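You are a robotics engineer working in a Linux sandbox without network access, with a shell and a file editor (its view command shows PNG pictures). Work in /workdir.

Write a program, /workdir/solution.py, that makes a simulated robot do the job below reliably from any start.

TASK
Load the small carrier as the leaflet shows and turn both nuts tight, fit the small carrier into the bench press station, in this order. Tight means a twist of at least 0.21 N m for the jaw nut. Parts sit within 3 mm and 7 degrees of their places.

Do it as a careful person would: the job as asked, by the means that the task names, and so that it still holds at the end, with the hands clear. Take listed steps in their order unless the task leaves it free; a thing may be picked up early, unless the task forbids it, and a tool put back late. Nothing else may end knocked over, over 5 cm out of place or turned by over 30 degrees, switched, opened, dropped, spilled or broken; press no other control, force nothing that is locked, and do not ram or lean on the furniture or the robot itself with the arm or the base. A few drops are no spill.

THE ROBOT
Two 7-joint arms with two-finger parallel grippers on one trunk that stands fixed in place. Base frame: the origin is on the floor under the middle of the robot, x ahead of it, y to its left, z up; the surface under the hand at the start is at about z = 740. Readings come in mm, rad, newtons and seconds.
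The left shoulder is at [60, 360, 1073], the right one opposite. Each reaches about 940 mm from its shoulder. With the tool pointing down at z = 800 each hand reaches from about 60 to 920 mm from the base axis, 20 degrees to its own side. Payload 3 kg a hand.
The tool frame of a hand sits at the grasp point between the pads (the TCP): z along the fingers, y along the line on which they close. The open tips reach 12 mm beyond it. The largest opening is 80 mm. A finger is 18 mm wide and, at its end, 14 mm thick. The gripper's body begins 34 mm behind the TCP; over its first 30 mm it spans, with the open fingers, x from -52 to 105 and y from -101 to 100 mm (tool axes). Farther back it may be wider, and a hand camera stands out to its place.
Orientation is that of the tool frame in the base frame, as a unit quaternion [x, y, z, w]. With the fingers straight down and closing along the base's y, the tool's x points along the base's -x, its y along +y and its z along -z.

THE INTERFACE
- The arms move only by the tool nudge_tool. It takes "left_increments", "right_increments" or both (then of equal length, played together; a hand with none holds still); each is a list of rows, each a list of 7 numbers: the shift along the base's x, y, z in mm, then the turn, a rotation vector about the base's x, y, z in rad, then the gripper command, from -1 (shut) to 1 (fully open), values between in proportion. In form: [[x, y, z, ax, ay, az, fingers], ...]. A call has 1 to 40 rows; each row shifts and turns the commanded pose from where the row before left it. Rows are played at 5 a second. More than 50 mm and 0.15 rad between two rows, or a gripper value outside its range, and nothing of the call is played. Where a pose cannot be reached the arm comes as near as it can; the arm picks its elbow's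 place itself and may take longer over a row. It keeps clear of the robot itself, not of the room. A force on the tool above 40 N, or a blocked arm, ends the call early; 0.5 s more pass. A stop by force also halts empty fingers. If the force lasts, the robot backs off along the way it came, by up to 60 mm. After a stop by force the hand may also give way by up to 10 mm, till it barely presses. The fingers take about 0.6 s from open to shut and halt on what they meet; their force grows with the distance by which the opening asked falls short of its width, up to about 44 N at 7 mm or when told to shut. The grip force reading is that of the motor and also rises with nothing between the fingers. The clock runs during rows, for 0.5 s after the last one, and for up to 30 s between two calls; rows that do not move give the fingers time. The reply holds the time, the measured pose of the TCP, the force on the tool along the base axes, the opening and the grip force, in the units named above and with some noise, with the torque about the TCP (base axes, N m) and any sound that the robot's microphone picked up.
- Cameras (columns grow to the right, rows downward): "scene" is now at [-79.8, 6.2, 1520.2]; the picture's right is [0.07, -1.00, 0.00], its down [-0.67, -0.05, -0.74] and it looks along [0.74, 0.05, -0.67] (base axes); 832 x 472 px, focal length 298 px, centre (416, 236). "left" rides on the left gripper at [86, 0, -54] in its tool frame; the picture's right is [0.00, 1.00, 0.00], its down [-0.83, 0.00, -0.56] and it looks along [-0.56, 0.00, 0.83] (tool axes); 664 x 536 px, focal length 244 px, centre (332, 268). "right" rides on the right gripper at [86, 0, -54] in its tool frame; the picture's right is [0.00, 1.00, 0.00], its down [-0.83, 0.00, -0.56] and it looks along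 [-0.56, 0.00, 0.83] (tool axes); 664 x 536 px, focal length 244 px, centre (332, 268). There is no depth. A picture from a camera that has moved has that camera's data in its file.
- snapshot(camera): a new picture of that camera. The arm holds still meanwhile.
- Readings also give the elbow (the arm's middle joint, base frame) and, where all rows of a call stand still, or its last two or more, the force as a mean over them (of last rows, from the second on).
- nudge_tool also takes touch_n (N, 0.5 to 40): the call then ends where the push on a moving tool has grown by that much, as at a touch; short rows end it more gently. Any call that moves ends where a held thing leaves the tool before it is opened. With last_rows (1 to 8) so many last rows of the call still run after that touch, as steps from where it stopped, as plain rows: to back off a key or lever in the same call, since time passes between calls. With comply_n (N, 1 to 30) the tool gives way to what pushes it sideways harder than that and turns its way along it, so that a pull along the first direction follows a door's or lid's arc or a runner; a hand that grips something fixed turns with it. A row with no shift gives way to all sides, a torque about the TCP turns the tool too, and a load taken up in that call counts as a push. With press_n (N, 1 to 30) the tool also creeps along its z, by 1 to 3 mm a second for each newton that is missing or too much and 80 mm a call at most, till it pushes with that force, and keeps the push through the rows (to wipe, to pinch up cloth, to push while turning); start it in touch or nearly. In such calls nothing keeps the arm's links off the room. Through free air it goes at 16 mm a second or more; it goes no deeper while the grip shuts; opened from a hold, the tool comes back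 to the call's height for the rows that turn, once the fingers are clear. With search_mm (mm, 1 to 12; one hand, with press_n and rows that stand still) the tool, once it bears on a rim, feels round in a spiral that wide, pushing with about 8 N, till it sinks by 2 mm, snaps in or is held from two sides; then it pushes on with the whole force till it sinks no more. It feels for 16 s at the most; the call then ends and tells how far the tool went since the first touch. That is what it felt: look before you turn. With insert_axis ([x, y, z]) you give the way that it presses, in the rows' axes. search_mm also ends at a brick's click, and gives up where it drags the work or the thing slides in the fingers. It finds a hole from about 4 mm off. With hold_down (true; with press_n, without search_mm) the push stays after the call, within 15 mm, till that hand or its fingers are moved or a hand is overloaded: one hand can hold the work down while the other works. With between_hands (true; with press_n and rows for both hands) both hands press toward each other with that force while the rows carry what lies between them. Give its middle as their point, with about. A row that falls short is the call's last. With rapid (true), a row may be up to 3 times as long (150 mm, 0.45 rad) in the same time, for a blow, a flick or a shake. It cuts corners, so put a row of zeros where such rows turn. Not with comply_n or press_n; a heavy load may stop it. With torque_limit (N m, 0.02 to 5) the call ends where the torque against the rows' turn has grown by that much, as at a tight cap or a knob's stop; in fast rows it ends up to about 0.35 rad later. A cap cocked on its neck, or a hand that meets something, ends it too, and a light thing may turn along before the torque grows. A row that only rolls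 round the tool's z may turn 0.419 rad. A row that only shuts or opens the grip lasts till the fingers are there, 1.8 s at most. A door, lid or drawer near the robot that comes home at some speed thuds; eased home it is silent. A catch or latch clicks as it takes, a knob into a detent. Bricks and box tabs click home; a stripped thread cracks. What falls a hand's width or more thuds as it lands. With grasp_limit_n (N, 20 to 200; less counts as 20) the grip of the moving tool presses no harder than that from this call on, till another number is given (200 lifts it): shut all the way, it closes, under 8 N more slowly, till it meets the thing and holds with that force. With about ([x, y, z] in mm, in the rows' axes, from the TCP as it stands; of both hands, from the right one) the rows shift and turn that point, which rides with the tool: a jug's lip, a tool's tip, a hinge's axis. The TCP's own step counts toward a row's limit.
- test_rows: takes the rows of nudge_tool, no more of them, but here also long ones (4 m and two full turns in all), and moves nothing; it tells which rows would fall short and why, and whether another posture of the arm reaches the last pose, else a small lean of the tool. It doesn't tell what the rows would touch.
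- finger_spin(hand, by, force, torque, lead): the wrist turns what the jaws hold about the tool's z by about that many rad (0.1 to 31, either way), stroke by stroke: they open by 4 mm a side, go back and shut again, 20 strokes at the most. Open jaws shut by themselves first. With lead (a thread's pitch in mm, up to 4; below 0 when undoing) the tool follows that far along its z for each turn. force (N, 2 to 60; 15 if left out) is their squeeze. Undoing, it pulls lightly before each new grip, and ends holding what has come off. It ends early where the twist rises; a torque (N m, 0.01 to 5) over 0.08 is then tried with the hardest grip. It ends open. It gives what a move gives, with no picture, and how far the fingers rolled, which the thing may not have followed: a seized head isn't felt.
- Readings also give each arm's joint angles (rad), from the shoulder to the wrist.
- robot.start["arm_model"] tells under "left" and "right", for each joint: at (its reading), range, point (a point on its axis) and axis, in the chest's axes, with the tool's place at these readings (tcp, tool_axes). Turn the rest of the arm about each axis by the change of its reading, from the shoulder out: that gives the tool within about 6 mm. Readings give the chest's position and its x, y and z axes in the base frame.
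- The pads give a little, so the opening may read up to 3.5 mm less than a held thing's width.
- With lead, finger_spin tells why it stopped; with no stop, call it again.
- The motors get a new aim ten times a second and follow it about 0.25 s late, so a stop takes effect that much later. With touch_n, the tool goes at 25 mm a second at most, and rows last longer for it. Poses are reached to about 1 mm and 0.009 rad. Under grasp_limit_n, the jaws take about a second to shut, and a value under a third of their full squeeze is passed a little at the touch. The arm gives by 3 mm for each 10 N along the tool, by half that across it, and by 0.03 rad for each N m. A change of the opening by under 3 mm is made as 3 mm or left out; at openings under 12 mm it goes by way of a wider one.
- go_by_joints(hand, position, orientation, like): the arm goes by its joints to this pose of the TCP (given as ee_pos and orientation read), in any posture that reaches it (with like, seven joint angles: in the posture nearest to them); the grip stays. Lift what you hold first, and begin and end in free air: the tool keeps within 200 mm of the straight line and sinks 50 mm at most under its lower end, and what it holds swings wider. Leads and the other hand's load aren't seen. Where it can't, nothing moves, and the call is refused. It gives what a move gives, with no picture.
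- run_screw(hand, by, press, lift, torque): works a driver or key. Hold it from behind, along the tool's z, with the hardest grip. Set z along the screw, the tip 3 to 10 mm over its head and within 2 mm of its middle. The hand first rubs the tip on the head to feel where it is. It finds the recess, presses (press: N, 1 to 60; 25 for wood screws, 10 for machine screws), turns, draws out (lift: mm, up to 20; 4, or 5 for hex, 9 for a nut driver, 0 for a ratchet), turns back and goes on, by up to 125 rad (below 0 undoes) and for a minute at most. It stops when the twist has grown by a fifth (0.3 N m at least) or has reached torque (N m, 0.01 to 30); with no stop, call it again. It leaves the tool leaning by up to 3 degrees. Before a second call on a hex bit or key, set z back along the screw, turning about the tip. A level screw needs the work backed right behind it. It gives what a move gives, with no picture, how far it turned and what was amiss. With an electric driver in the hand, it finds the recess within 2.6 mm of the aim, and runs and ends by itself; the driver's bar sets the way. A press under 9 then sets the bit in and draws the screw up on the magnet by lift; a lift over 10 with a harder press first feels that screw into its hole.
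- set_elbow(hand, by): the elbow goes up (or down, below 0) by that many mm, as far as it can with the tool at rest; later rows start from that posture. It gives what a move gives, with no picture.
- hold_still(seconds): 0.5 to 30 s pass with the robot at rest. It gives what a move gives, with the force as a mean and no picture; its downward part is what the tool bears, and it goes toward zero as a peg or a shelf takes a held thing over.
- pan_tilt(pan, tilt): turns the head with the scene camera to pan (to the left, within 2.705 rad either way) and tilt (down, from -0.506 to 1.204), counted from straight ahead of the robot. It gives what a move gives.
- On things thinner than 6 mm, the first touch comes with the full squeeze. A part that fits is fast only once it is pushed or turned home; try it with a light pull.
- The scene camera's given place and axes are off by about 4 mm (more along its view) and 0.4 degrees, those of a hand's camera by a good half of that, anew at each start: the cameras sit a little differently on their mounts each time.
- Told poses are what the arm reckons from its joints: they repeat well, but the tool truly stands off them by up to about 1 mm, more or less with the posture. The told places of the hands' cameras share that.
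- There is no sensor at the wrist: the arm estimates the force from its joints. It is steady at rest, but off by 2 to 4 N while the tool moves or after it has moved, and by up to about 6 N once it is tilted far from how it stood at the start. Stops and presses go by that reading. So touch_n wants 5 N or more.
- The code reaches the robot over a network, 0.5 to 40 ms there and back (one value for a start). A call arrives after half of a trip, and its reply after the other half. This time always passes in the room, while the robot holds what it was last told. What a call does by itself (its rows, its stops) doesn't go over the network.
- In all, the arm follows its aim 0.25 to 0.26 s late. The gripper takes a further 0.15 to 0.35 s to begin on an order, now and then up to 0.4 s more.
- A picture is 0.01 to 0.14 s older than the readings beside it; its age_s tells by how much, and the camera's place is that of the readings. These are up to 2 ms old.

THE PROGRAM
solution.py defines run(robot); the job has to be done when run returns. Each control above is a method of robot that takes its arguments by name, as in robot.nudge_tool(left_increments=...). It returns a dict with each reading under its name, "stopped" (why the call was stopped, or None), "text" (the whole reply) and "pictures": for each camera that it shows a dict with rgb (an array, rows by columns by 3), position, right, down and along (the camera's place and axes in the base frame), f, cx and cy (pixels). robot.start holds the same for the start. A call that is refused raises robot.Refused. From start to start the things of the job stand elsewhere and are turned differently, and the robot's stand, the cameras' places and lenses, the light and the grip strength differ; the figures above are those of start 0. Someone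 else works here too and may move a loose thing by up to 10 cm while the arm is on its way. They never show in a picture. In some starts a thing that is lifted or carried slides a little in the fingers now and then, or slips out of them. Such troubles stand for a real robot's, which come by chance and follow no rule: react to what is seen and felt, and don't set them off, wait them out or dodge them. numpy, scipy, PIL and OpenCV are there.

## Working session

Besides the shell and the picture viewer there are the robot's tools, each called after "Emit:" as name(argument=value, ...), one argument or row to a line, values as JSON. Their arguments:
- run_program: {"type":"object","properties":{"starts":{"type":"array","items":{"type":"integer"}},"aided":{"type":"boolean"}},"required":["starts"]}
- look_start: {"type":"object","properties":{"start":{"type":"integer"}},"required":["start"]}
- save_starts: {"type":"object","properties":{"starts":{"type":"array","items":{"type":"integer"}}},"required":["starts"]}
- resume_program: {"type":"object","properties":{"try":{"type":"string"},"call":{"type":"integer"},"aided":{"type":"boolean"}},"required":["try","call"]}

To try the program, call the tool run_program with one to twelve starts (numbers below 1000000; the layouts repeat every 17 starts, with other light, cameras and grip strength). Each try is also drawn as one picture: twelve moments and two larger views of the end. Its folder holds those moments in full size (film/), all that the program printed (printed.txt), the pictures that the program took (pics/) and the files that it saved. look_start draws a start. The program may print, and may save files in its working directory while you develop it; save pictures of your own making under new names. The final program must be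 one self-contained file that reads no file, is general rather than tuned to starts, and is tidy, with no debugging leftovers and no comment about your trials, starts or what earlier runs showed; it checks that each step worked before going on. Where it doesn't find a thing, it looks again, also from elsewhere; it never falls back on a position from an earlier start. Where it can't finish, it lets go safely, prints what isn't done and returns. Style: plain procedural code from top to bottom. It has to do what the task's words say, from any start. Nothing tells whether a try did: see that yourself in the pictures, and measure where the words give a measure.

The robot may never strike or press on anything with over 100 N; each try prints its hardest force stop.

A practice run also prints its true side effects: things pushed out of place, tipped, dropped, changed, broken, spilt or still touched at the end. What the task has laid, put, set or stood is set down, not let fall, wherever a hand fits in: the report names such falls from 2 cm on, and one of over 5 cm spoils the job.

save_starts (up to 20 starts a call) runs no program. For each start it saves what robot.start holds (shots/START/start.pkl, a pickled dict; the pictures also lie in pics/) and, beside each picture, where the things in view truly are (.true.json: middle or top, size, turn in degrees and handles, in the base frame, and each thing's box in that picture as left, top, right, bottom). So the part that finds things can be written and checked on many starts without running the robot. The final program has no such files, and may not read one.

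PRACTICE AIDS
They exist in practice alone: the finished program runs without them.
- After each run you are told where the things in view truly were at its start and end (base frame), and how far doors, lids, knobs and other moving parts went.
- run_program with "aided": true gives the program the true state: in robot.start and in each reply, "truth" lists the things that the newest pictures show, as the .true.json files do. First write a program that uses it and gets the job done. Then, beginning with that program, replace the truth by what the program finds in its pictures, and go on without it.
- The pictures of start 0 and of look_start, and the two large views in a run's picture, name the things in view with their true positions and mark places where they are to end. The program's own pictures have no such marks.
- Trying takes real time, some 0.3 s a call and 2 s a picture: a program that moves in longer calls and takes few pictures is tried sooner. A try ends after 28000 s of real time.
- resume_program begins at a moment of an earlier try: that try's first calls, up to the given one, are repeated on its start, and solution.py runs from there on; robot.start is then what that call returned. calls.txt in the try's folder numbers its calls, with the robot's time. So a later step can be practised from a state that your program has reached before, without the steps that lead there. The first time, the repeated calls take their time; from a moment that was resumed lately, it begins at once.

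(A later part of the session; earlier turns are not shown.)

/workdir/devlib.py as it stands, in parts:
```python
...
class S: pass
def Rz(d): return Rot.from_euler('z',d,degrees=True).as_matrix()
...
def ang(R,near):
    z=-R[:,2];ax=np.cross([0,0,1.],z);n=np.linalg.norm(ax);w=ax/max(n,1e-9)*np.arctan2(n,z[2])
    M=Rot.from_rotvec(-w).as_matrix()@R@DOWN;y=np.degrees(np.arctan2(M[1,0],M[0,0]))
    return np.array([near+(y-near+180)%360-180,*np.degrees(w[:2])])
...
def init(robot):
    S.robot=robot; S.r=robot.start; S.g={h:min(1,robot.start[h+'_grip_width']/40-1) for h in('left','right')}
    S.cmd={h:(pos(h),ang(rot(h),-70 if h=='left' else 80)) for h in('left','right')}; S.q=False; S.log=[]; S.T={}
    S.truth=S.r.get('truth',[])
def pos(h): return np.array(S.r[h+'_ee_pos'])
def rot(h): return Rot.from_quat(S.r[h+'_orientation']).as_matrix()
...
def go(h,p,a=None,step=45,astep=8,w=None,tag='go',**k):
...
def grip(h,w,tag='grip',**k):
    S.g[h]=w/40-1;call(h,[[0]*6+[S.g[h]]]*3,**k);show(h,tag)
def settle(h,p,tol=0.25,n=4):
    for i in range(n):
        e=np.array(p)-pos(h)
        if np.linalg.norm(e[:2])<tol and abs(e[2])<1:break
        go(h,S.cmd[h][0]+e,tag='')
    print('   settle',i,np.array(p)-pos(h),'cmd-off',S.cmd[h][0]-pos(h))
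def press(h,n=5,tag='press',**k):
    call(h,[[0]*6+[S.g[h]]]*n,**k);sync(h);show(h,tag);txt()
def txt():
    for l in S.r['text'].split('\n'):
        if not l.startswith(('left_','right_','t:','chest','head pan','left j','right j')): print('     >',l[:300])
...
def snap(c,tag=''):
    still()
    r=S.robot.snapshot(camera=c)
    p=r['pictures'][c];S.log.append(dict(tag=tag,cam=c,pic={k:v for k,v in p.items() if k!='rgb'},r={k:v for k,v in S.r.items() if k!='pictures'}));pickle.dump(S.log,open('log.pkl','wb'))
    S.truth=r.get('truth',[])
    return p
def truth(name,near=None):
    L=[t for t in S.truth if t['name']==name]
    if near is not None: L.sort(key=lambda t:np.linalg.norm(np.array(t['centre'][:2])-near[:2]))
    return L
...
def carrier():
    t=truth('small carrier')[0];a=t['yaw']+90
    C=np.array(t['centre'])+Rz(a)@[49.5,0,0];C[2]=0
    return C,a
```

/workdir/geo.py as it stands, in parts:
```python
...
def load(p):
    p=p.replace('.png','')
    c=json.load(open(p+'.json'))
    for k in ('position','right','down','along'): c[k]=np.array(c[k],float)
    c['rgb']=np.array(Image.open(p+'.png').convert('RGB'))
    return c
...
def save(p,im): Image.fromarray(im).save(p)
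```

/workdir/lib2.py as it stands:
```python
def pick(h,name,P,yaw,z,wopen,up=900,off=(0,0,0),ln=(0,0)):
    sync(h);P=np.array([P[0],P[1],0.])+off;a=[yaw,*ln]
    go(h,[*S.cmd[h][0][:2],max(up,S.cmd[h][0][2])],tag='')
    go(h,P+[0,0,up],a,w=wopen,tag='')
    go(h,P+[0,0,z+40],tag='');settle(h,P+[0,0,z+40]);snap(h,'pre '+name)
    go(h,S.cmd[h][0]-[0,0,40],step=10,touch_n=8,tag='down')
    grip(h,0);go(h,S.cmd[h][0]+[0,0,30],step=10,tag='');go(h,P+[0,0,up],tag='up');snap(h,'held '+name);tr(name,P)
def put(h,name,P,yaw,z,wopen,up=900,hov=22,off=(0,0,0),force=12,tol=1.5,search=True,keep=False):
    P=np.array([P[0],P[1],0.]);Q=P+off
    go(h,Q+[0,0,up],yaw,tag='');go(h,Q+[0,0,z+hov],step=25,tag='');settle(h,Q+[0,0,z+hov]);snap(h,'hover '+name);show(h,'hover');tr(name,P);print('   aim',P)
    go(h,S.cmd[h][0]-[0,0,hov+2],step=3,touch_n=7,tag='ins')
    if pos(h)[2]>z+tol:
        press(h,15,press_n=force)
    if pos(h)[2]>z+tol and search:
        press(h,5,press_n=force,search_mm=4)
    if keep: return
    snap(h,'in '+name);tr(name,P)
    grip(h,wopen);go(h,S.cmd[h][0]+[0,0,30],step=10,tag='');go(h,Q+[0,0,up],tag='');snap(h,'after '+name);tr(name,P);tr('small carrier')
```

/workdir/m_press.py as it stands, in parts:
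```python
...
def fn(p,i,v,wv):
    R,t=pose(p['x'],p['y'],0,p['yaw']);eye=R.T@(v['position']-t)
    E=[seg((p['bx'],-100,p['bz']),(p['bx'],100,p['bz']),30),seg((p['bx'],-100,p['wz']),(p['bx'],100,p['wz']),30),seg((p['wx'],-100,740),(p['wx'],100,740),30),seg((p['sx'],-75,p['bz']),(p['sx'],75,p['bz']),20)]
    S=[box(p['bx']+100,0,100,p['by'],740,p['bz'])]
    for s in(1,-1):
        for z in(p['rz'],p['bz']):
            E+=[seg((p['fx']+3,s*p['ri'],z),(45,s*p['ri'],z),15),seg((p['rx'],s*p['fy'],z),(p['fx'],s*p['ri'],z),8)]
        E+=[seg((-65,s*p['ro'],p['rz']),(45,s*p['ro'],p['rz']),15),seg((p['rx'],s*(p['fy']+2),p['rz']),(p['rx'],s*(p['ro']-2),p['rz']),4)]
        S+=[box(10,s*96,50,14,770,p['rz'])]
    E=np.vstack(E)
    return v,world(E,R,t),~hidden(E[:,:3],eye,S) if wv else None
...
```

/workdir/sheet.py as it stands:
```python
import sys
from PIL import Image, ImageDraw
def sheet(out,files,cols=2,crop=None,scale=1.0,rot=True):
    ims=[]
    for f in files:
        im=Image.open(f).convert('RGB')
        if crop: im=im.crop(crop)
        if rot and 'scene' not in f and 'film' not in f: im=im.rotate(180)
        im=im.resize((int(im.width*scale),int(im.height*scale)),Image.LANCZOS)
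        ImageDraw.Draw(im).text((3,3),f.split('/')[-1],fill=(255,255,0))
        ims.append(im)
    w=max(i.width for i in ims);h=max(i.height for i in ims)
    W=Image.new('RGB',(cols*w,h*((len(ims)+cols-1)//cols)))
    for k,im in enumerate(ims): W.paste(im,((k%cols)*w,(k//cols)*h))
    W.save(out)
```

```bash
cd /workdir; cut -c1-220 runs/015_start1/printed.txt | sed -E 's/stopped in row ([0-9]+).*/STOP\1/' | head -24;  python -c "
from sheet import *
import glob
F=sorted(glob.glob('runs/015_start1/pics/*_right.png'));print(len(F))
sheet('pics/a.png',[F[i] for i in (-10,-7,-6,-5,-4,-1)],3,crop=(130,130,534,430),scale=1.0)"
```

```text
[640.49 101.14   0.  ] -1.0
go r t 787.5 [ 697.  -136.2  953.1] [ 69.68  27.93 -10.5 ] F [0.6, -0.1, -0.2] T [0.12, 0.09, -0.04] w 79.6 0.0 
   settle 3 [-0.01  0.24  0.3 ] cmd-off [-0.43  0.14 -0.9 ]
go l t 796.3 [639.9 101.4 823.7] [-90.89  -0.16   0.  ] F [-1.3, -0.8, 0.5] T [0.13, -0.07, 0.0] w 51.8 0.0 
go l t 797.0 [640.1 101.2 824.9] [-90.89  -0.16   0.  ] F [-0.7, -0.2, 1.1] T [0.15, 0.08, -0.03] w 51.8 0.1 
grip l t 799.6 [640.2 101.1 825. ] [-90.81  -0.16   0.  ] F [0.1, 0.1, 1.0] T [0.18, 0.16, -0.01] w 45.7 33.8 
   truth small carrier [591.0, 102.0, 789.0] -91.0 tilt 0 [740.0, 838.0]
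go l t 802.0 [640.1 101.3 831.7] [-90.81  -0.08  -0.08] F [1.5, 0.9, 0.3] T [-0.15, 0.41, -0.44] w 35.8 34.0 STOP3
   truth small carrier [591.0, 102.0, 789.0] -91.0 tilt 0 [740.0, 838.0]
 l t 803.0 [640.1 101.3 831.7] [-90.81  -0.08  -0.08] F [1.6, 0.4, 1.1] T [0.01, 0.31, -0.28] w 35.8 34.5 
go l t 806.1 [720.4  89.2 841.8] [-89.84   0.    -0.  ] F [-0.1, 0.2, -16.9] T [0.01, -0.33, -0.06] w 35.8 34.4 
   truth small carrier [671.0, 89.0, 798.0] -90.0 tilt 1 [747.0, 849.0]
 l t 807.2 [720.3  89.3 841.6] [-89.84   0.    -0.  ] F [-0.1, 0.3, -16.8] T [0.01, -0.32, -0.07] w 35.8 34.5 
go l t 810.0 [769.5  90.  856.1] [-89.92   0.01 -10.38] F [-0.9, 0.5, -14.6] T [-0.05, 0.32, -0.06] w 35.8 34.0 
   truth small carrier [728.0, 90.0, 804.0] -90.0 tilt 10 [738.0, 871.0]
 l t 811.1 [769.4  89.9 855.9] [-89.92   0.09 -10.46] F [0.2, -0.6, -13.7] T [0.14, 0.26, -0.08] w 35.8 34.1 
go l t 813.4 [839.3  89.  857. ] [-89.84   0.1  -10.79] F [0.3, 0.8, -17.2] T [-0.03, 0.16, -0.1] w 35.8 34.3 
   truth small carrier [799.0, 90.0, 805.0] -90.0 tilt 10 [739.0, 872.0]
 l t 814.5 [839.8  89.3 857.1] [-89.84   0.1  -10.79] F [1.2, 0.9, -16.7] T [-0.07, 0.27, -0.07] w 35.8 34.2 
go l t 817.1 [839.8  89.5 855.7] [-89.84   0.18 -10.55] F [0.6, -2.0, -13.3] T [0.23, 0.28, -0.01] w 35.8 33.8 STOP5
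   truth small carrier [799.0, 90.0, 804.0] -90.0 tilt 10 [738.0, 870.0]
 l t 818.1 [839.9  89.7 855.7] [-89.84   0.1  -10.63] F [0.8, -2.3, -14.1] T [0.24, 0.21, 0.03] w 35.8 33.7 
grip l t 820.5 [839.9  89.4 854.8] [-89.84   0.02 -10.87] F [-1.2, -0.6, 1.7] T [-0.07, 0.02, -0.1] w 51.7 0.1 
go l t 821.6 [827.5  89.7 914.6] [-89.84   0.02 -10.87] F [-0.4, -0.7, 0.5] T [-0.03, 0.21, -0.04] w 51.7 0.0 
12
```

View /workdir/pics/a.png

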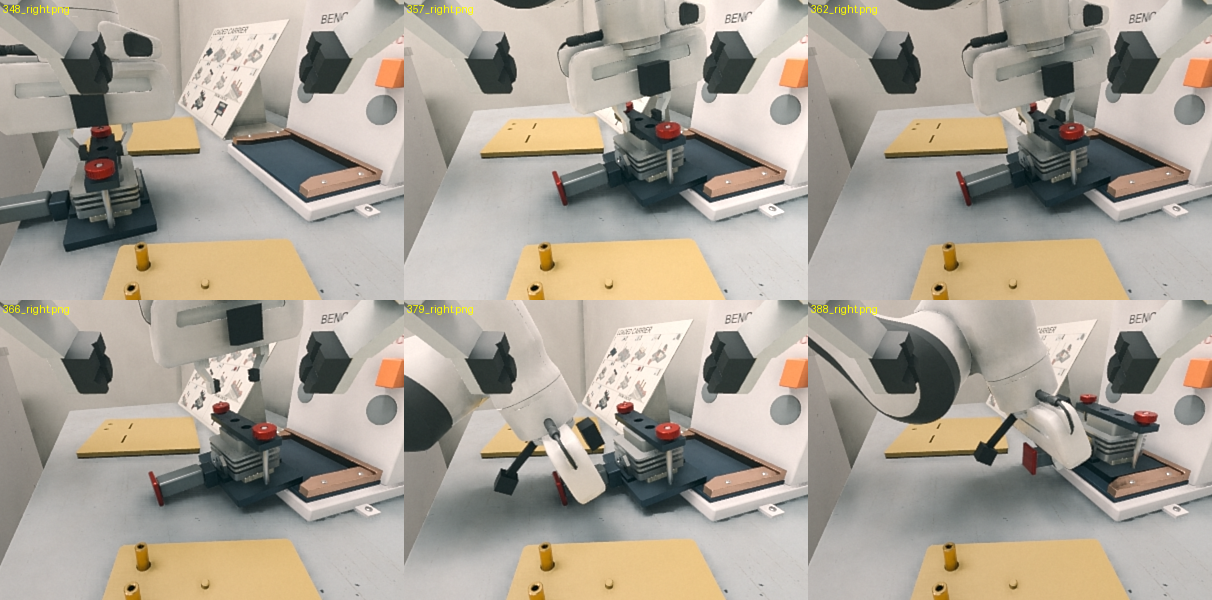

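```bash
cd /workdir && cat > e13.py <<'EOF'
def run(robot):
    init(robot);h='right'
    j=S.r[h+'_joint angles'];S.cmd[h]=(pos(h),ang(rot(h),np.degrees(j[0]+j[2]-j[6])))
    snap('scene');C,a=carrier();print(C,a)
    at=lambda x,y:C+Rz(a)@[x,y,0]
    S.q=True
    def info(y):
        T=S.r.get('truth') or S.truth
        S.truth=T;n=truth('jaw nut',at(0,y))[0];c=truth('small carrier')[0];j=truth('clamp jaw')[0]
        return f"nut {n['yaw']:.0f} {n['foot_top_z'][0]:.0f} car {c['yaw']:.0f} {c['centre'][0]:.0f} {c['centre'][1]:.0f} jaw {j['foot_top_z']}"
    for y,steps in((66,[40]*7),(-66,[3]*6),(66,[3]*6)):
        C,a=carrier()
        go(h,[*pos(h)[:2],865],w=46);go(h,at(0,y)+[0,0,865],230);go(h,at(0,y)+[0,0,839]);settle(h,at(0,y)+[0,0,839]);grip(h,0)
        snap(h);print('start',S.r[h+'_ft_torque'],info(y))
        for s in steps:
            p,A=S.cmd[h];go(h,p,A-[s,0,0],astep=3,tag='');t=S.r[h+'_ft_torque'][2]
            snap(h);print('%.1f'%ang(rot(h),A[0])[0],t,S.r[h+'_ft_torque'][2],S.r[h+'_ft_force'],info(y));txt()
            if s>10 and abs(t)>0.35:break
        grip(h,46);snap(h);print('open',S.r[h+'_ft_torque'],info(y))
EOF
cat devlib.py lib2.py e13.py > solution.py
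```

```text
(no output)
```

Emit:
resume_program(
  try="012_start1",
  call=284,
  aided=true,
)

```text
start 1: the program ran to its end; ended at 883 s after 98 calls; force stops 0; side effects: none; picture: runs/016_start1/film.png
truly, at the start (base frame, mm): small carrier middle [653.0, 122.0, 789.0], turned -89.0 degrees; carrier dowel middle [652.0, 483.0, 757.0], turned -105.0 degrees; side plate middle [703.0, 444.0, 767.0], turned -105.0 degrees; carrier dowel middle [640.0, 440.0, 757.0], turned -105.0 degrees; side plate middle [678.0, 347.0, 767.0], turned -105.0 degrees; nylon pad middle [777.0, 309.0, 758.0], turned -105.0 degrees; finned head middle [808.0, 429.0, 781.0], turned -105.0 degrees; clamp jaw middle [769.0, -145.0, 763.0], turned -107.0 degrees; short guide middle [667.0, -44.0, 764.0], turned -107.0 degrees; guide drift middle [641.0, -128.0, 761.0], turned -107.0 degrees; short guide middle [654.0, -86.0, 764.0], turned -107.0 degrees; guide drift middle [628.0, -170.0, 761.0], turned -107.0 degrees; jaw nut middle [717.0, -87.0, 765.0], turned -107.0 degrees; jaw nut middle [693.0, -163.0, 765.0], turned -107.0 degrees; bench press station top [910.0, 90.0, 770.0], turned -90.0 degrees; jaw board middle [710.0, -127.0, 752.0], turned -107.0 degrees
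truly, at the end (base frame, mm): small carrier middle [565.0, 144.0, 789.0], turned -128.0 degrees; side plate middle [638.0, 86.0, 766.0], turned -128.0 degrees; side plate middle [569.0, 139.0, 766.0], turned -128.0 degrees; nylon pad middle [603.0, 112.0, 756.0], turned -128.0 degrees; finned head middle [603.0, 113.0, 787.0], turned -129.0 degrees; clamp jaw middle [604.0, 113.0, 819.0], turned -129.0 degrees; short guide middle [667.0, -44.0, 764.0], turned -107.0 degrees; guide drift middle [641.0, -128.0, 761.0], turned -107.0 degrees; short guide middle [654.0, -86.0, 764.0], turned -107.0 degrees; guide drift middle [628.0, -170.0, 761.0], turned -107.0 degrees; jaw nut middle [644.0, 165.0, 831.0], turned -129.0 degrees; jaw nut middle [563.0, 61.0, 831.0], turned 118.0 degrees; bench press station top [910.0, 90.0, 770.0], turned -90.0 degrees; head board middle [734.0, 384.0, 747.0], turned -105.0 degrees; jaw board middle [710.0, -127.0, 752.0], turned -107.0 degrees
[640.49 101.14   0.  ] -1.0
   settle 3 [-0.36  0.33  0.1 ] cmd-off [-0.78 -0.47  0.3 ]
start [0.0, 0.07, -0.04] nut 154 825 car -91 591 102 jaw [813.0, 825.0]
189.8 -0.1 -0.13 [0.3, -0.6, -0.1] nut 114 825 car -91 591 102 jaw [814.0, 825.0]
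149.5 0.06 -0.01 [1.1, -0.3, 0.7] nut 74 825 car -91 591 102 jaw [814.0, 825.0]
110.0 -0.02 -0.04 [0.3, 0.1, 0.0] nut 34 824 car -91 591 102 jaw [814.0, 824.0]
69.9 0.07 0.08 [-1.0, 0.3, -2.2] nut -6 824 car -91 591 102 jaw [814.0, 824.0]
29.5 0.1 -0.01 [0.3, -1.2, -3.4] nut -45 824 car -91 591 102 jaw [814.0, 824.0]
-10.4 0.09 -0.1 [1.1, 0.1, -2.6] nut -85 824 car -91 591 102 jaw [814.0, 824.0]
-50.3 0.17 0.09 [1.9, 0.5, -2.9] nut -124 824 car -123 565 138 jaw [814.0, 824.0]
open [0.04, -0.01, -0.13] nut -124 824 car -123 565 138 jaw [814.0, 824.0]
   settle 3 [-0.43 -0.11 -0.3 ] cmd-off [ 0.14  0.14 -0.1 ]
start [0.16, 0.18, 0.0] nut 124 824 car -123 565 138 jaw [814.0, 824.0]
227.0 0.26 0.34 [-1.4, -0.4, 1.3] nut 124 824 car -123 565 138 jaw [814.0, 824.0]
223.9 0.42 0.41 [-1.9, 0.6, 0.4] nut 123 824 car -124 566 138 jaw [814.0, 824.0]
221.0 0.32 0.29 [-1.5, 3.3, -0.3] nut 122 824 car -124 566 138 jaw [814.0, 824.0]
217.8 0.45 0.31 [-2.3, -0.9, 1.3] nut 122 824 car -124 566 138 jaw [814.0, 824.0]
214.8 0.18 0.03 [0.9, 2.7, -0.4] nut 122 824 car -124 566 138 jaw [814.0, 824.0]
211.9 0.12 0.1 [-1.8, 3.7, 0.3] nut 122 824 car -124 566 138 jaw [814.0, 824.0]
open [-0.13, 0.0, -0.11] nut 122 824 car -124 566 138 jaw [814.0, 824.0]
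   settle 3 [0.64 0.54 0.8 ] cmd-off [0.82 0.88 0.2 ]
start [-0.13, -0.17, 0.03] nut -125 824 car -124 566 138 jaw [814.0, 824.0]
226.8 0.09 0.05 [-0.5, 0.9, 0.4] nut -125 824 car -124 566 138 jaw [814.0, 824.0]
223.5 -0.18 -0.24 [1.7, 1.0, 0.8] nut -125 824 car -124 566 138 jaw [814.0, 824.0]
220.7 0.09 -0.06 [1.6, 0.5, 0.5] nut -125 824 car -124 566 138 jaw [814.0, 824.0]
218.0 0.31 0.21 [0.3, -4.4, 0.6] nut -125 824 car -125 566 138 jaw [814.0, 824.0]
215.2 0.36 0.09 [3.4, 3.2, 0.1] nut -127 824 car -126 566 141 jaw [814.0, 824.0]
212.2 0.34 0.22 [2.3, -4.0, -0.2] nut -129 824 car -128 565 143 jaw [814.0, 824.0]
open [0.04, 0.09, -0.05] nut -129 824 car -128 565 144 jaw [814.0, 824.0]
```

```bash
cd /workdir && cat > logs.py <<'EOF'
import pickle,glob,json,numpy as np
from PIL import Image
def loadlog(run):
    L=pickle.load(open(f'runs/{run}/log.pkl','rb'))
    F=sorted(glob.glob(f'runs/{run}/pics/*.png'));F=[f for f in F if '/000_' not in f][-len(L):]
    for l,f in zip(L,F): l['file']=f
    return L
EOF
python - <<'EOF'
from logs import *
from sheet import *
L=loadlog('010_start1')+loadlog('013_start1')
def f(t,i=0): return [l['file'] for l in L if l['tag']==t][i]
sheet('pics/a.png',[f('pre carrier dowel'),f('hover carrier dowel'),f('hover nylon pad'),f('pre side plate'),f('hover side plate'),f('pre finned head'),f('hover finned head'),f('pre short guide'),f('hover short guide'),f('pre guide drift'),f('hover guide drift'),f('after guide drift',1)],4,crop=(232,190,432,430),scale=1.7)
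EOF
```

```text
(no output)
```

View /workdir/pics/a.png

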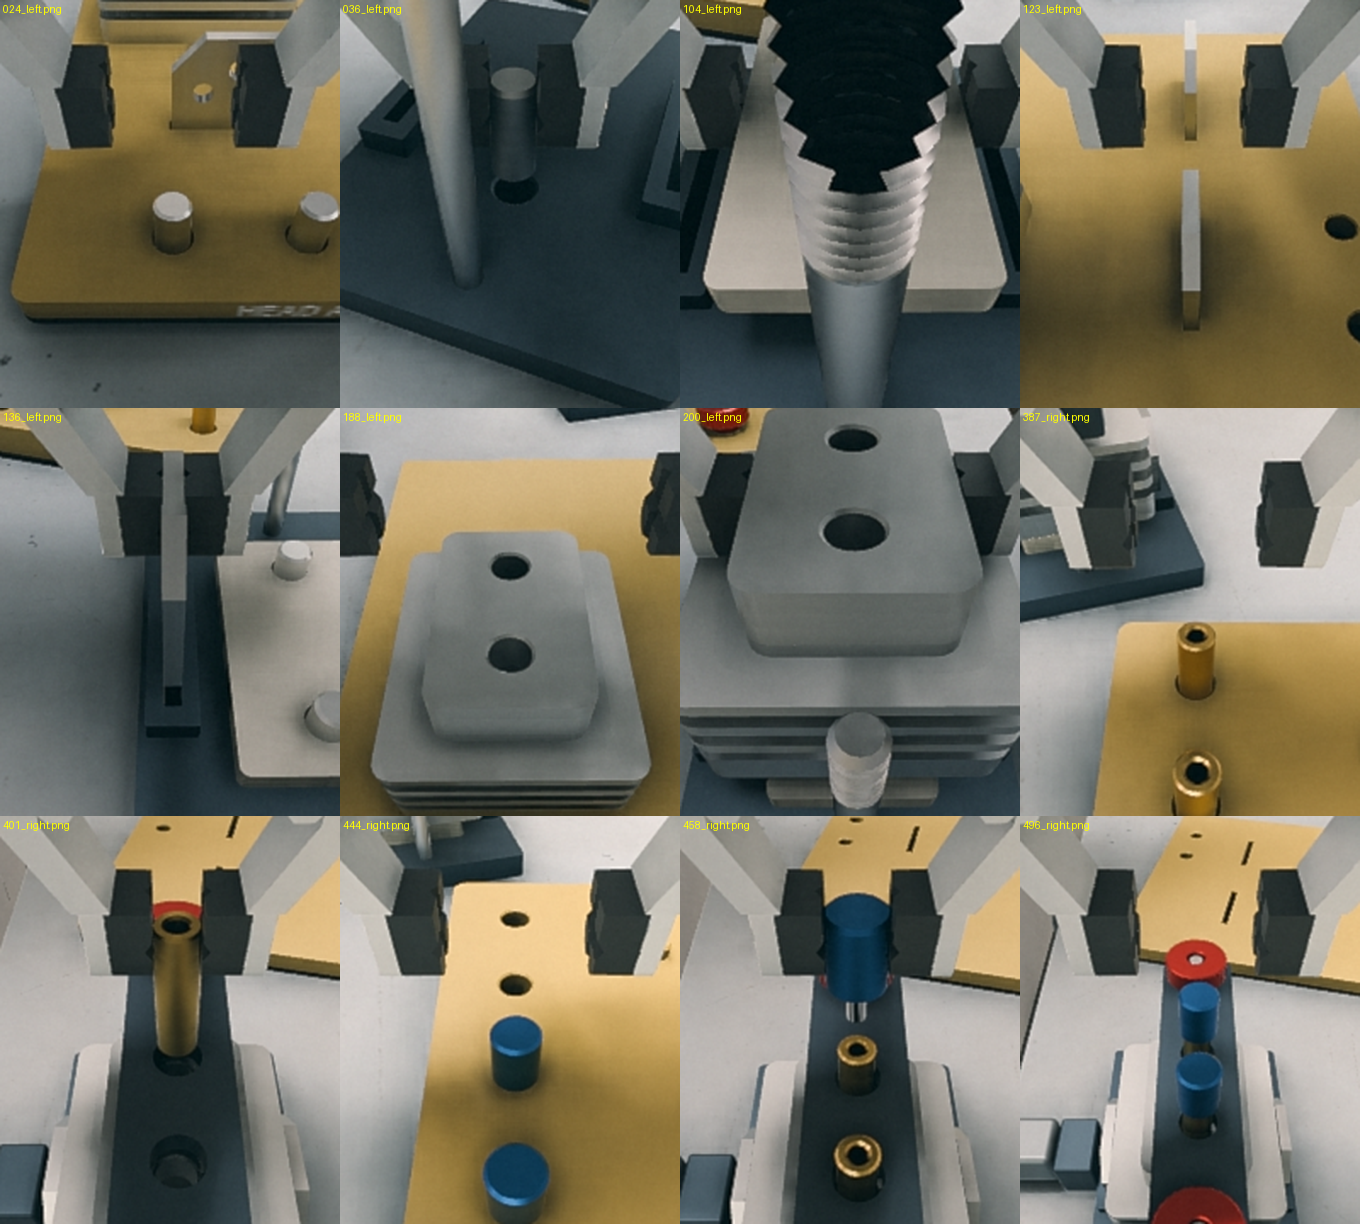

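```bash
cd /workdir && cat > t.py <<'EOF'
import json,numpy as np,glob,pickle
for st in range(17):
    T=json.load(open(f'shots/{st}/pics/000_scene.true.json'))['things']
    o=f'{st:2d} '
    for n,sy in(('nylon pad',360),('finned head',360),('clamp jaw',-360),('jaw nut',-360)):
        L=[t for t in T if t['name']==n]
        if not L: o+=f'{n[-4:]} ?              ';continue
        t=max(L,key=lambda t:np.hypot(t['centre'][0]-60,t['centre'][1]-sy));x,y=t['centre'][0]-60,t['centre'][1]-sy
        o+=f"{n[-4:]} d={np.hypot(x,y):.0f} rel={t['yaw']+90-np.degrees(np.arctan2(y,x)):4.0f} | "
    print(o)
print(pickle.load(open('shots/0/start.pkl','rb'))['arm_model']['right'])
EOF
python t.py
```

```text
 0  pad d=752 rel=  -3 | head d=767 rel= -12 |  jaw d=760 rel= -11 |  nut d=703 rel= -15 | 
 1  pad d=719 rel= -11 | head d=751 rel= -20 |  jaw d=741 rel= -34 |  nut d=711 rel= -40 | 
 2  pad d=730 rel=  12 | head d=716 rel=   2 |  jaw d=697 rel= -20 |  nut d=650 rel= -25 | 
 3  pad d=738 rel=  -2 | head d=751 rel= -11 |  jaw d=719 rel= -26 |  nut d=680 rel= -32 | 
 4  pad d=684 rel=  -1 | head d=697 rel= -11 |  jaw d=708 rel= -19 |  nut d=660 rel= -24 | 
 5  pad d=691 rel= -21 | head d=744 rel= -30 |  jaw d=757 rel=   5 |  nut d=695 rel=   8 | 
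 6  pad d=727 rel= -15 | head d=767 rel= -24 |  jaw d=747 rel=  15 |  nut d=695 rel=  20 | 
 7  pad d=691 rel=  -1 | head d=704 rel= -11 |  jaw d=760 rel= -26 |  nut d=720 rel= -31 | 
 8  pad d=752 rel=  17 | head d=725 rel=   8 |  jaw d=827 rel= -33 |  nut d=794 rel= -38 | 
 9  pad d=700 rel=   0 | head d=709 rel= -10 |  jaw d=819 rel= -10 |  nut d=762 rel= -14 | 
10  pad d=757 rel=  19 | head d=726 rel=  10 |  jaw d=801 rel= -12 |  nut d=746 rel= -17 | 
11  pad d=747 rel=  -8 | head d=774 rel= -17 |  jaw d=816 rel= -32 |  nut d=783 rel= -37 | 
12  pad d=746 rel=  13 | head d=729 rel=   4 |  jaw d=727 rel= -12 |  nut d=673 rel= -17 | 
13  pad d=740 rel=  31 | head d=685 rel=  22 |  jaw d=814 rel= -10 |  nut d=757 rel= -14 | 
14  pad d=733 rel=  11 | head d=721 rel=   1 |  jaw d=820 rel=   1 |  nut d=755 rel=   4 | 
15  pad d=696 rel= -21 | head d=750 rel= -30 |  jaw d=829 rel= -22 |  nut d=784 rel= -27 | 
16  pad d=781 rel=   7 | head d=776 rel=  -2 |  jaw d=805 rel= -13 |  nut d=752 rel= -17 | 
{'at': [0.39305, -0.12095, 0.09844, 2.1958, 0.01449, 1.06709, 0.48311], 'range': [[-2.86234, 2.86234], [-1.72788, 1.72788], [-2.86234, 2.86234], [0.10472, 3.03687], [-2.86234, 2.86234], [-0.57596, 3.12414], [-3.64774, 2.07694]], 'point': [[60.0, -360.0, 0.0], [60.0, -360.0, 0.0], [24.8, -374.6, 313.7], [97.0, -335.9, 323.6], [429.3, -159.9, 210.1], [429.3, -159.9, 210.1], [507.0, -118.9, 103.1]], 'axis': [[0.0, 0.0, 1.0], [-0.383, 0.9237, 0.0], [-0.1114, -0.0462, 0.9927], [-0.4712, 0.8819, -0.0118], [0.7747, 0.4075, -0.4835], [-0.4651, 0.8853, 0.0008], [-0.0012, 0.0003, -1.0]], 'slides': [False, False, False, False, False, False, False], 'tcp': [506.9, -118.9, 3.1], 'tool_axes': [[-1.0, -0.0006, 0.0012], [-0.0006, 1.0, 0.0003], [-0.0012, 0.0003, -1.0]]}
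```

```bash
mkdir -p /workdir/src && cd /workdir && cat > src/a_shapes.py <<'EOF'
"""Loads the small carrier, tightens its nuts and fits it into the bench press.

Things are found by matching edge models of them to the pictures of the hand cameras.
Lengths are in mm, angles in degrees, and a pose is a 4 x 4 matrix in the base frame.
"""
import cv2
import numpy as np
from scipy.ndimage import gaussian_filter1d
from scipy.spatial import ConvexHull
from scipy.spatial.transform import Rotation

TABLE = 740.0
SHOULDER = {"left": np.array([60.0, 360.0, 1073.0]), "right": np.array([60.0, -360.0, 1073.0])}
SIDE = {"left": 1, "right": -1}


# ---------------------------------------------------------------- poses

def shift(x=0.0, y=0.0, z=0.0):
    pose = np.eye(4)
    pose[:3, 3] = x, y, z
    return pose


def turn(x=0.0, y=0.0, z=0.0):
    pose = np.eye(4)
    pose[:3, :3] = Rotation.from_rotvec([x, y, z], degrees=True).as_matrix()
    return pose


def upright(x, y, z, yaw=0.0):
    return shift(x, y, z) @ turn(z=yaw)


def moved(pose, points):
    return np.asarray(points, float) @ pose[:3, :3].T + pose[:3, 3]


def yaw_of(pose):
    return np.degrees(np.arctan2(pose[1, 0] - pose[0, 1], pose[0, 0] + pose[1, 1]))


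def tilt_of(pose):
    return np.degrees(np.arccos(np.clip(pose[2, 2], -1, 1)))


def wrapped(angle, period=360.0):
    return (angle + period / 2) % period - period / 2


def apart(one, other):
    return np.linalg.norm(one[:2, 3] - other[:2, 3])


inverse = np.linalg.inv
DOWN = turn(y=180)
LENS = shift(85.7, 0, -54.6) @ turn(y=-34.2) @ turn(z=90)


# ---------------------------------------------------------------- shapes
# A shape has edges (a point and a direction in each row), rods (x, y, radius, bottom,
# top), whose outline depends on where they are seen from, and convex solids that hide.

def shape_of(edges=(), rods=(), solids=()):
    return {"edges": np.reshape(edges, (-1, 6)), "rods": list(rods), "solids": list(solids)}


def joined(*shapes):
    return shape_of(np.vstack([s["edges"] for s in shapes]),
                    [rod for s in shapes for rod in s["rods"]],
                    [solid for s in shapes for solid in s["solids"]])


def placed(shape, pose):
    edges = np.hstack([moved(pose, shape["edges"][:, :3]), shape["edges"][:, 3:] @ pose[:3, :3].T])
    rods = [(*moved(pose, (x, y, 0))[:2], r, z0 + pose[2, 3], z1 + pose[2, 3])
            for x, y, r, z0, z1 in shape["rods"]]
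    return shape_of(edges, rods, [solid @ inverse(pose) for solid in shape["solids"]])


def line(start, end, gap):
    start, way = np.array(start, float), np.subtract(end, start)
    length = np.linalg.norm(way)
    count = max(2, int(length / gap))
    along = (np.arange(count)[:, None] + 0.5) / count
    return np.hstack([start + along * way, np.tile(way / length, (count, 1))])


def path(corners, gap):
    return shape_of(np.vstack([line(a, b, gap) for a, b in zip(corners, corners[1:])]))


def ring(x, y, z, radius):
    angles = np.linspace(0, 2 * np.pi, int(10 + 2 * radius), endpoint=False)
    cos, sin = np.cos(angles), np.sin(angles)
    return shape_of(np.stack([x + radius * cos, y + radius * sin, z + 0 * cos, -sin, cos, 0 * cos], 1))


def frame(x, y, z, half_x, half_y, gap, corner=1.0):
    sides = []
    for s in (1, -1):
        sides.append(line((x - half_x + corner, y + s * half_y, z), (x + half_x - corner, y + s * half_y, z), gap))
        sides.append(line((x + s * half_x, y - half_y + corner, z), (x + s * half_x, y + half_y - corner, z), gap))
    return shape_of(np.vstack(sides))


def hull(points):
    return shape_of(solids=[np.unique(ConvexHull(points).equations.round(5), axis=0)])


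def box(x, y, half_x, half_y, bottom, top):
    return hull([(x + a * half_x, y + b * half_y, z) for a in (1, -1) for b in (1, -1) for z in (bottom, top)])


def slab(x, y, half_x, half_y, bottom, top, gap, corner=1.0):
    return joined(frame(x, y, top, half_x, half_y, gap, corner), frame(x, y, bottom, half_x, half_y, gap, corner),
                  box(x, y, half_x, half_y, bottom, top))


def rod(x, y, radius, bottom, top):
    ends = np.vstack([ring(x, y, z, radius)["edges"][:, :3] for z in (bottom, top)])
    return joined(shape_of(rods=[(x, y, radius, bottom + 1, top - 1)]), hull(ends))


def both_sides(build):
    return joined(build(1), build(-1))


PLATE_OUTLINE = [(-25, 0), (25, 0), (25, 34), (13, 46), (-13, 46), (-25, 34), (-25, 0)]
RAIL_OUTLINE = [(45, 82), (-39, 82), (-70, 94), (-70, 110), (45, 110)]

SHAPES = {
    "carrier": joined(
        slab(0, 0, 54, 80, 0, 12, 6, corner=5),
        both_sides(lambda s: joined(ring(0, 32 * s, 12, 6.4), rod(0, 66 * s, 3.7, 12, 97),
                                    frame(43.5 * s, 0, 19, 2.55, 25.2, 5), frame(43.5 * s, 0, 19, 8, 32, 6),
                                    box(43.5 * s, 0, 8, 32, 12, 19))),
        frame(-64, 0, 30, 10, 16, 6), box(-64, 0, 10, 16, 0, 30),
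        box(-110, 0, 36, 14, 9, 37), box(-149.5, 0, 3.5, 20, 2, 43)),
    "press": joined(
        path([(-73, -100, 30), (-73, 100, 30)], 7), path([(-73, -100, 24), (-73, 100, 24)], 7),
        path([(56, -75, 30), (56, 75, 30)], 7), box(17, 0, 90, 110, 0, 30),
        both_sides(lambda s: joined(path([(x, y * s, 42) for x, y in RAIL_OUTLINE], 6),
                                    path([(x, y * s, 30) for x, y in RAIL_OUTLINE[:3]], 6),
                                    hull([(x, y * s, z) for x, y in RAIL_OUTLINE for z in (30, 42)])))),
    "head board": slab(0, 0, 130, 125, 0, 14, 12, corner=10),
    "jaw board": slab(0, 0, 95, 95, 0, 18, 10, corner=10),
    "dowel": joined(rod(0, 0, 6, 0.7, 25.3), ring(0, 0, 25.6, 5.6), ring(0, 0, 0.4, 5.6)),
    "pad": joined(slab(0, 0, 26, 48, 0, 8, 4, corner=4), both_sides(lambda s: ring(0, 32 * s, 8, 6.4))),
    "side plate": joined(
        both_sides(lambda s: joined(path([(2.4 * s, y, z) for y, z in PLATE_OUTLINE], 3),
                                    path([(-2, 25 * s, 34), (2, 25 * s, 34)], 1),
                                    path([(-2, 13 * s, 46), (2, 13 * s, 46)], 1),
                                    path([(-2, 25 * s, 0), (2, 25 * s, 0)], 1))),
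        hull([(x, y, z) for x in (2.4, -2.4) for y, z in PLATE_OUTLINE])),
    "head": joined(
        slab(0, 0, 39, 48, 0, 37, 5, corner=6), slab(0, 0, 23, 36, 37, 54, 4, corner=6),
        both_sides(lambda s: ring(0, 18 * s, 54, 6.6))),
    "jaw": joined(slab(0, 0, 18, 80, 0, 10, 5, corner=4),
                  both_sides(lambda s: joined(ring(0, 18 * s, 10, 7.9), ring(0, 66 * s, 10, 4.5)))),
    "nut": joined(rod(0, 0, 15, 4, 15), ring(0, 0, 15, 14.6), ring(0, 0, 4, 14.8), ring(0, 0, 15, 4.3)),
    "guide": joined(rod(0, 0, 6, 0.7, 39.7), ring(0, 0, 39.7, 5.8), ring(0, 0, 40, 3.2), ring(0, 0, 0.4, 5.6)),
    "drift": joined(rod(0, 0, 8, 13, 32.5), ring(0, 0, 32.6, 7.7), ring(0, 0, 13, 8), rod(0, 0, 2.9, 0, 13)),
}


def finger_solids(opening):
    """The two fingers, in the tool frame."""
    inner = opening / 2
    outline = [(8, -4), (14, -4), (28, -19), (28, -40), (14, -40)]
    return both_sides(lambda s: joined(box(0, s * (inner + 7), 9.5, 7, -5.5, 11),
                                       hull([(x, s * (inner + y), z) for x in (10, -10) for y, z in outline])))


def pad_edges(opening):
    """The edges of the black pads that the hand's camera sees, in the tool frame."""
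    runs = [((8.7, 1, 9.7), (8.7, 8, 9.7)), ((8.7, 9.45, 9.4), (8.7, 9.6, -3.1)), ((6.7, 9.25, -4.6), (-7.3, 9.25, -4.6)),
            ((-9.3, 3, -5), (-9.3, 8, -5)), ((-9.3, 0.4, 0.9), (-9.3, 0.4, -3.6))]
    return joined(*[path([(x, s * (opening / 2 + y), z) for x, y, z in run], 0.8) for run in runs for s in (1, -1)])
EOF
cat > src/b_vision.py <<'EOF'


# ---------------------------------------------------------------- matching shapes to pictures
# A view has the picture, the camera's pose and lens, and the solids that may hide a thing.

HAND_ROW = 446
DIRECTIONS = 8


def pixels(view, points):
    """Where points given in the camera's axes lie in the picture."""
    return view["centre"] + view["f"] * points[..., :2] / np.maximum(points[..., 2:], 1.0)


def in_picture(view, spots):
    height, width = view["rgb"].shape[:2]
    return ((spots[..., 0] > 3) & (spots[..., 0] < width - 3)
            & (spots[..., 1] > 3) & (spots[..., 1] < min(HAND_ROW, height - 3)))


def unhidden(points, eye, solids):
    free = np.ones(len(points), bool)
    for planes in solids:
        room = -0.35 - planes[:, 3] - points @ planes[:, :3].T
        rate = (eye - points) @ planes[:, :3].T
        when = room / np.where(abs(rate) < 1e-9, 1e-9, rate)
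        free &= np.where(rate < 0, when, 0).max(1, initial=0) >= np.where(rate > 0, when, 1).min(1, initial=1)
    return free


def seen_edges(view, shape, pose):
    """The edge points that nothing hides: in the shape's axes, in the camera's, and their normals in the picture."""
    eye = moved(inverse(pose), view["camera"][:3, 3])
    edges = [shape["edges"]]
    for x, y, radius, bottom, top in shape["rods"]:
        bearing = np.arctan2(eye[1] - y, eye[0] - x)
        graze = np.arccos(min(1.0, radius / max(np.hypot(eye[0] - x, eye[1] - y), 1e-6)))
        for angle in (bearing + graze, bearing - graze):
            at = (x + radius * np.cos(angle), y + radius * np.sin(angle))
            edges.append(line((*at, bottom), (*at, top), max(2.0, (top - bottom) / 12)))
    edges = np.vstack(edges)
    edges = edges[unhidden(edges[:, :3], eye, shape["solids"] + [planes @ pose for planes in view["solids"]])]
    relative = inverse(view["camera"]) @ pose
    points = moved(relative, edges[:, :3])
    along = pixels(view, points + 0.1 * edges[:, 3:] @ relative[:3, :3].T) - pixels(view, points)
    normals = np.stack([along[:, 1], -along[:, 0]], 1) / (np.linalg.norm(along, axis=1, keepdims=True) + 1e-12)
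    ahead = points[:, 2] > 15
    return edges[ahead, :3], points[ahead], normals[ahead]


def edge_offsets(view, spots, normals, reach):
    """For each spot: how far along its normal the likeliest edge lies, and how clear that edge is (0 to 1)."""
    steps = np.arange(-reach - 2, reach + 2.01, 0.5)
    across = np.stack([-normals[:, 1], normals[:, 0]], 1)
    strips = []
    for aside in (-1.2, 0, 1.2):
        grid = (spots[:, None] + steps[:, None] * normals[:, None] + aside * across[:, None] - 0.5).astype(np.float32)
        strips.append(cv2.remap(view["rgb"], grid[..., 0], grid[..., 1], cv2.INTER_CUBIC,
                                borderMode=cv2.BORDER_REPLICATE))
    profile = np.mean(strips, 0)
    slope = 2 * np.linalg.norm(gaussian_filter1d(profile, 1.0, axis=1, order=1), axis=2)
    askew = np.linalg.norm(strips[2] - strips[0], axis=2) / 2.4
    clear = np.clip((slope - askew) / (5 + 0.05 * profile.mean(2)) - 0.25, 0, 1)
    peak = (slope >= np.roll(slope, 1, 1)) & (slope > np.roll(slope, -1, 1)) & (abs(steps) <= reach)
    merit = peak * clear * slope ** 0.3 * np.exp(-(steps / reach) ** 2)
    rows, best = np.arange(len(spots)), np.clip(merit.argmax(1), 1, len(steps) - 2)
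    before, top, after = slope[rows, best - 1], slope[rows, best], slope[rows, best + 1]
    fine = np.clip(0.5 * (before - after) / np.minimum(before - 2 * top + after, -1e-6), -1, 1)
    return steps[best] + 0.5 * fine, clear[rows, best] * peak[rows, best]


def fit(view, shape, pose, spread, reaches=(4, 3, 2, 2, 2)):
    """Refines a pose that is known to within spread (three shifts and three turns in its own axes).

    Returns the pose and the share of the shape's visible edges that the picture bears out.
    """
    start, change, share = pose, np.zeros(6), 0.0
    stiffness = 1 / np.square(np.array(spread, float))
    for reach in reaches:
        local, points, normals = seen_edges(view, shape, pose)
        spots = pixels(view, points)
        keep = in_picture(view, spots)
        if keep.sum() < max(12, 0.25 * len(keep)):
            return start, 0.0
        local, points, normals, spots = local[keep], points[keep], normals[keep], spots[keep]
        offsets, clear = edge_offsets(view, spots, normals, reach)
        pull = np.hstack([normals, -(normals * points[:, :2]).sum(1, keepdims=True) / points[:, 2:]])
        pull = pull * view["f"] / points[:, 2:] @ (inverse(view["camera"]) @ pose)[:3, :3]
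        slopes = np.hstack([pull, np.radians(np.cross(local, pull))])
        weights = 2 * clear / (1 + (offsets / (0.4 * reach)) ** 2) ** 2
        change += np.linalg.solve(slopes.T @ (slopes * weights[:, None]) + np.diag(stiffness),
                                  slopes.T @ (weights * offsets) - stiffness * change)
        pose = start @ shift(*change[:3]) @ turn(*change[3:])
        share = np.mean(np.minimum(2 * clear, 1) * np.clip(1.6 - abs(offsets), 0, 1))
    return pose, share


def edge_maps(view):
    """For each direction, a picture of how clear an edge of that direction is near each pixel."""
    if "maps" not in view:
        smooth = cv2.GaussianBlur(view["rgb"], (0, 0), 0.7)
        right, down = cv2.Sobel(smooth, -1, 1, 0) / 8, cv2.Sobel(smooth, -1, 0, 1) / 8
        slopes = [np.linalg.norm(right * np.cos(a) + down * np.sin(a), axis=2)
                  for a in np.linspace(0, np.pi, DIRECTIONS, endpoint=False)]
        maps = []
        for k, slope in enumerate(slopes):
            clear = np.maximum(slope - 1.3 * slopes[k - DIRECTIONS // 2] - 1, 0)
            clear = (clear / (clear + 2 + 0.03 * smooth.mean(2))).astype(np.float32)
            maps.append(cv2.GaussianBlur(cv2.dilate(clear, np.ones((3, 3), np.uint8)), (0, 0), 1.0))
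        view["maps"] = np.array(maps)
    return view["maps"]


def best_shift(view, shape, pose, shifts):
    """Of the given shifts of a pose (base axes), the one that matches best: its merit and the shifted pose."""
    _, points, normals = seen_edges(view, shape, pose)
    if len(points) < 12:
        return 0.0, pose
    some = np.unique(np.linspace(0, len(points) - 1, 90).astype(int))
    ways = np.round(np.arctan2(normals[some, 1], normals[some, 0]) / np.pi * DIRECTIONS).astype(int) % DIRECTIONS
    spots = pixels(view, points[some] + (shifts @ view["camera"][:3, :3])[:, None])
    inside = in_picture(view, spots)
    spots = (spots * inside[..., None]).astype(int)
    merits = np.where(inside, edge_maps(view)[ways, spots[..., 1], spots[..., 0]], 0.1).sum(1) / (len(some) + 8)
    return merits.max(), shift(*shifts[merits.argmax()]) @ pose


def search(view, shape, poses, axes, half_widths, spread):
    """Tries each pose, shifted along two axes, and refines the best. Returns (pose, share), best first."""
    trials = []
    for pose in poses:
        step = 1.6 * np.linalg.norm(pose[:3, 3] - view["camera"][:3, 3]) / view["f"]
        first, second = np.meshgrid(*[np.linspace(-half, half, 1 + 2 * int(half / step / 1.5 + 0.9))
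                                      for half in half_widths])
        trials.append(best_shift(view, shape, pose, np.stack([first.ravel(), second.ravel()], 1) @ np.array(axes)))
    picked = []
    for _, pose in sorted(trials, key=lambda trial: -trial[0]):
        if len(picked) < 8 and sum(np.linalg.norm(pose[:3, 3] - other[:3, 3]) < 8 for other in picked) < 2:
            picked.append(pose)
    return sorted((fit(view, shape, pose, spread) for pose in picked), key=lambda found: -found[1])


def search_level(view, shape, guess, radius, yaws, stance=np.eye(4)):
    """Searches the level of guess, within radius of it and at the given turns from it."""
    count = int(np.ceil(radius / 35))
    centres = (2 * np.arange(count) + 1 - count) * radius / count
    poses = [shift(x, y) @ guess @ turn(z=yaw) @ stance for x in centres for y in centres for yaw in yaws]
    spread = [*abs(stance[:3, :3].T @ (4, 4, 0.7)), *abs(stance[:3, :3].T @ (0.1, 0.1, 4))]
    return search(view, shape, poses, [(1, 0, 0), (0, 1, 0)], (radius / count,) * 2, spread)


def lens_pose(view, tool, opening):
    """Where a hand's camera truly sits on its tool, from how it sees the two pads."""
    pads = pad_edges(opening)
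    view = dict(view, camera=tool @ LENS, solids=[])
    across, downward, along = view["camera"][:3, :3].T
    poses = [shift(*along * depth) @ tool for depth in range(-12, 13, 2)]
    pose, share = search(view, pads, poses, [across, downward], (8, 8), (2, 2, 2, 0.15, 0.15, 0.15))[0]
    pose, share = fit(view, pads, pose, (2, 2, 2, 0.15, 0.15, 0.15))
    return inverse(pose) @ view["camera"], share
EOF
cat > off.py <<'EOF'
import glob,json,pickle,time
from PIL import Image
exec(open('src/a_shapes.py').read()+open('src/b_vision.py').read())
np.set_printoptions(precision=2,suppress=True,linewidth=170)
def loadview(f,lens=None,opening=80,solids=()):
    c=json.load(open(f.replace('.png','.json')));T=np.eye(4)
    T[:3,:3]=Rotation.from_matrix(np.stack([c['right'],c['down'],c['along']],1)).as_matrix();T[:3,3]=c['position']
    tool=T@inverse(LENS)
    return dict(rgb=np.array(Image.open(f).convert('RGB')).astype(np.float32),f=c['f'],centre=np.array([c['cx'],c['cy']]),tool=tool,camera=tool@(LENS if lens is None else lens),solids=placed(finger_solids(opening),tool)['solids']+list(solids))
def overlay(view,shape,pose,size=330,g=0.7):
    l,p,n=seen_edges(view,shape,pose);uv=pixels(view,p);k=in_picture(view,uv);uv=uv[k];n=n[k]
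    if len(uv)==0: return np.zeros((size,size,3),np.uint8)
    off,cl=edge_offsets(view,uv,n,2)
    c=(uv.min(0)+uv.max(0))/2;half=(uv.max(0)-uv.min(0)).max()/2*1.08+8;s=size/2/half
    M=np.array([[-s,0,size/2-0.5+s*(c[0]-0.5)],[0,-s,size/2-0.5+s*(c[1]-0.5)]])
    im=cv2.warpAffine((255*(view['rgb']/255)**g).astype(np.uint8),M,(size,size),flags=cv2.INTER_CUBIC)
    for a,o,q in zip(uv,off,cl):
        x=M@[a[0]-.5,a[1]-.5,1];cv2.circle(im,(int(round(x[0])),int(round(x[1]))),1,(0,255,0) if abs(o)<1 and q>.25 else (255,0,0),-1)
    return im
def tile(ims,cols,out='pics/a.png'):
    h=max(i.shape[0] for i in ims);w=max(i.shape[1] for i in ims)
    W=np.zeros((h*((len(ims)+cols-1)//cols),w*cols,3),np.uint8)
    for k,i in enumerate(ims):W[k//cols*h:k//cols*h+i.shape[0],k%cols*w:k%cols*w+i.shape[1]]=i
    Image.fromarray(W).save(out)
def truths(st): return json.load(open(f'shots/{st%17}/pics/000_scene.true.json'))['things']
EOF
cat > t.py <<'EOF'
from off import *
print(LENS)
for st in (1,3,4,12,13,14):
  for h in('left','right'):
    o=[]
    for f in sorted(glob.glob(f'runs/007_start{st}/pics/0[0-9][0-9]_{h}.png'))[:3]:
        v=loadview(f);t=time.time();L,sh=lens_pose(v,v['tool'],80);K=inverse(LENS)@L
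        o.append(f"{K[:3,3]} {Rotation.from_matrix(K[:3,:3]).as_rotvec(degrees=True)} {sh:.2f}")
    print(st,h[0],' | '.join(o),round(time.time()-t,2))
EOF
python t.py
```

```text
[[  0.    -0.83  -0.56  85.7 ]
 [  1.     0.     0.     0.  ]
 [  0.    -0.56   0.83 -54.6 ]
 [  0.     0.     0.     1.  ]]
1 l [ 0.71 -2.51 -1.79] [0.05 0.11 0.18] 1.00 | [ 0.74 -2.48 -1.86] [0.08 0.08 0.14] 1.00 | [ 0.71 -2.48 -1.82] [0.08 0.09 0.14] 1.00 0.15
1 r [1.69 1.11 1.34] [0.05 0.02 0.06] 0.96 | [1.61 1.08 1.34] [0.05 0.04 0.06] 0.98 | [1.66 1.06 1.36] [0.02 0.02 0.08] 0.97 0.15
3 l [ 1.83 -1.27  7.17] [-0.   -0.01  0.1 ] 1.00 | [ 1.68 -1.21  7.16] [0.01 0.04 0.04] 1.00 | [ 1.72 -1.24  7.19] [-0.01  0.03  0.05] 1.00 0.15
3 r [-0.29  1.75  2.48] [-0.01 -0.04 -0.29] 1.00 | [-0.15  1.82  2.48] [ 0.01 -0.09 -0.2 ] 0.95 | [-0.08  1.83  2.51] [ 0.   -0.12 -0.2 ] 0.99 0.15
4 l [-0.74 -1.27  6.97] [ 0.05  0.   -0.13] 0.97 | [-0.7  -1.27  6.97] [ 0.05 -0.02 -0.14] 0.99 | [-0.66 -1.3   7.  ] [ 0.03 -0.04 -0.12] 1.00 0.15
4 r [ 0.99 -1.78  4.12] [ 0.04 -0.02 -0.08] 1.00 | [ 1.02 -1.79  4.13] [ 0.04 -0.04 -0.08] 0.99 | [ 1.07 -1.8   4.13] [ 0.03 -0.05 -0.03] 1.00 0.15
12 l [1.29 0.04 3.65] [-0.01  0.07  0.04] 0.99 | [1.29 0.08 3.63] [0.01 0.07 0.03] 1.00 | [1.29 0.07 3.68] [0.   0.07 0.03] 1.00 0.15
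12 r [-2.35 -0.44  6.65] [-0.02  0.06  0.03] 1.00 | [-2.21 -0.45  6.63] [-0.02  0.01  0.1 ] 0.95 | [-2.17 -0.4   6.65] [-0.   -0.01  0.1 ] 0.99 0.14
13 l [1.22 1.89 0.93] [ 0.01 -0.   -0.02] 0.99 | [1.31 1.83 0.94] [-0.01 -0.04  0.03] 1.00 | [1.24 1.85 0.96] [-0.01 -0.01  0.01] 0.96 0.16
13 r [-0.92 -0.89 -1.28] [-0.03  0.    0.17] 0.99 | [-1.04 -0.98 -1.36] [-0.04  0.04  0.16] 0.97 | [-0.95 -1.   -1.31] [-0.07  0.01  0.18] 0.97 0.15
14 l [ 2.99 -2.05  1.66] [ 0.   -0.14 -0.32] 1.00 | [ 3.04 -2.08  1.68] [-0.02 -0.17 -0.33] 0.99 | [ 3.24 -2.09  1.72] [-0.03 -0.24 -0.26] 1.00 0.15
14 r [ 0.28  1.29 -1.18] [ 0.   -0.06 -0.17] 1.00 | [ 0.29  1.3  -1.19] [ 0.01 -0.05 -0.13] 0.99 | [ 0.39  1.31 -1.17] [ 0.   -0.09 -0.1 ] 0.95 0.15
```

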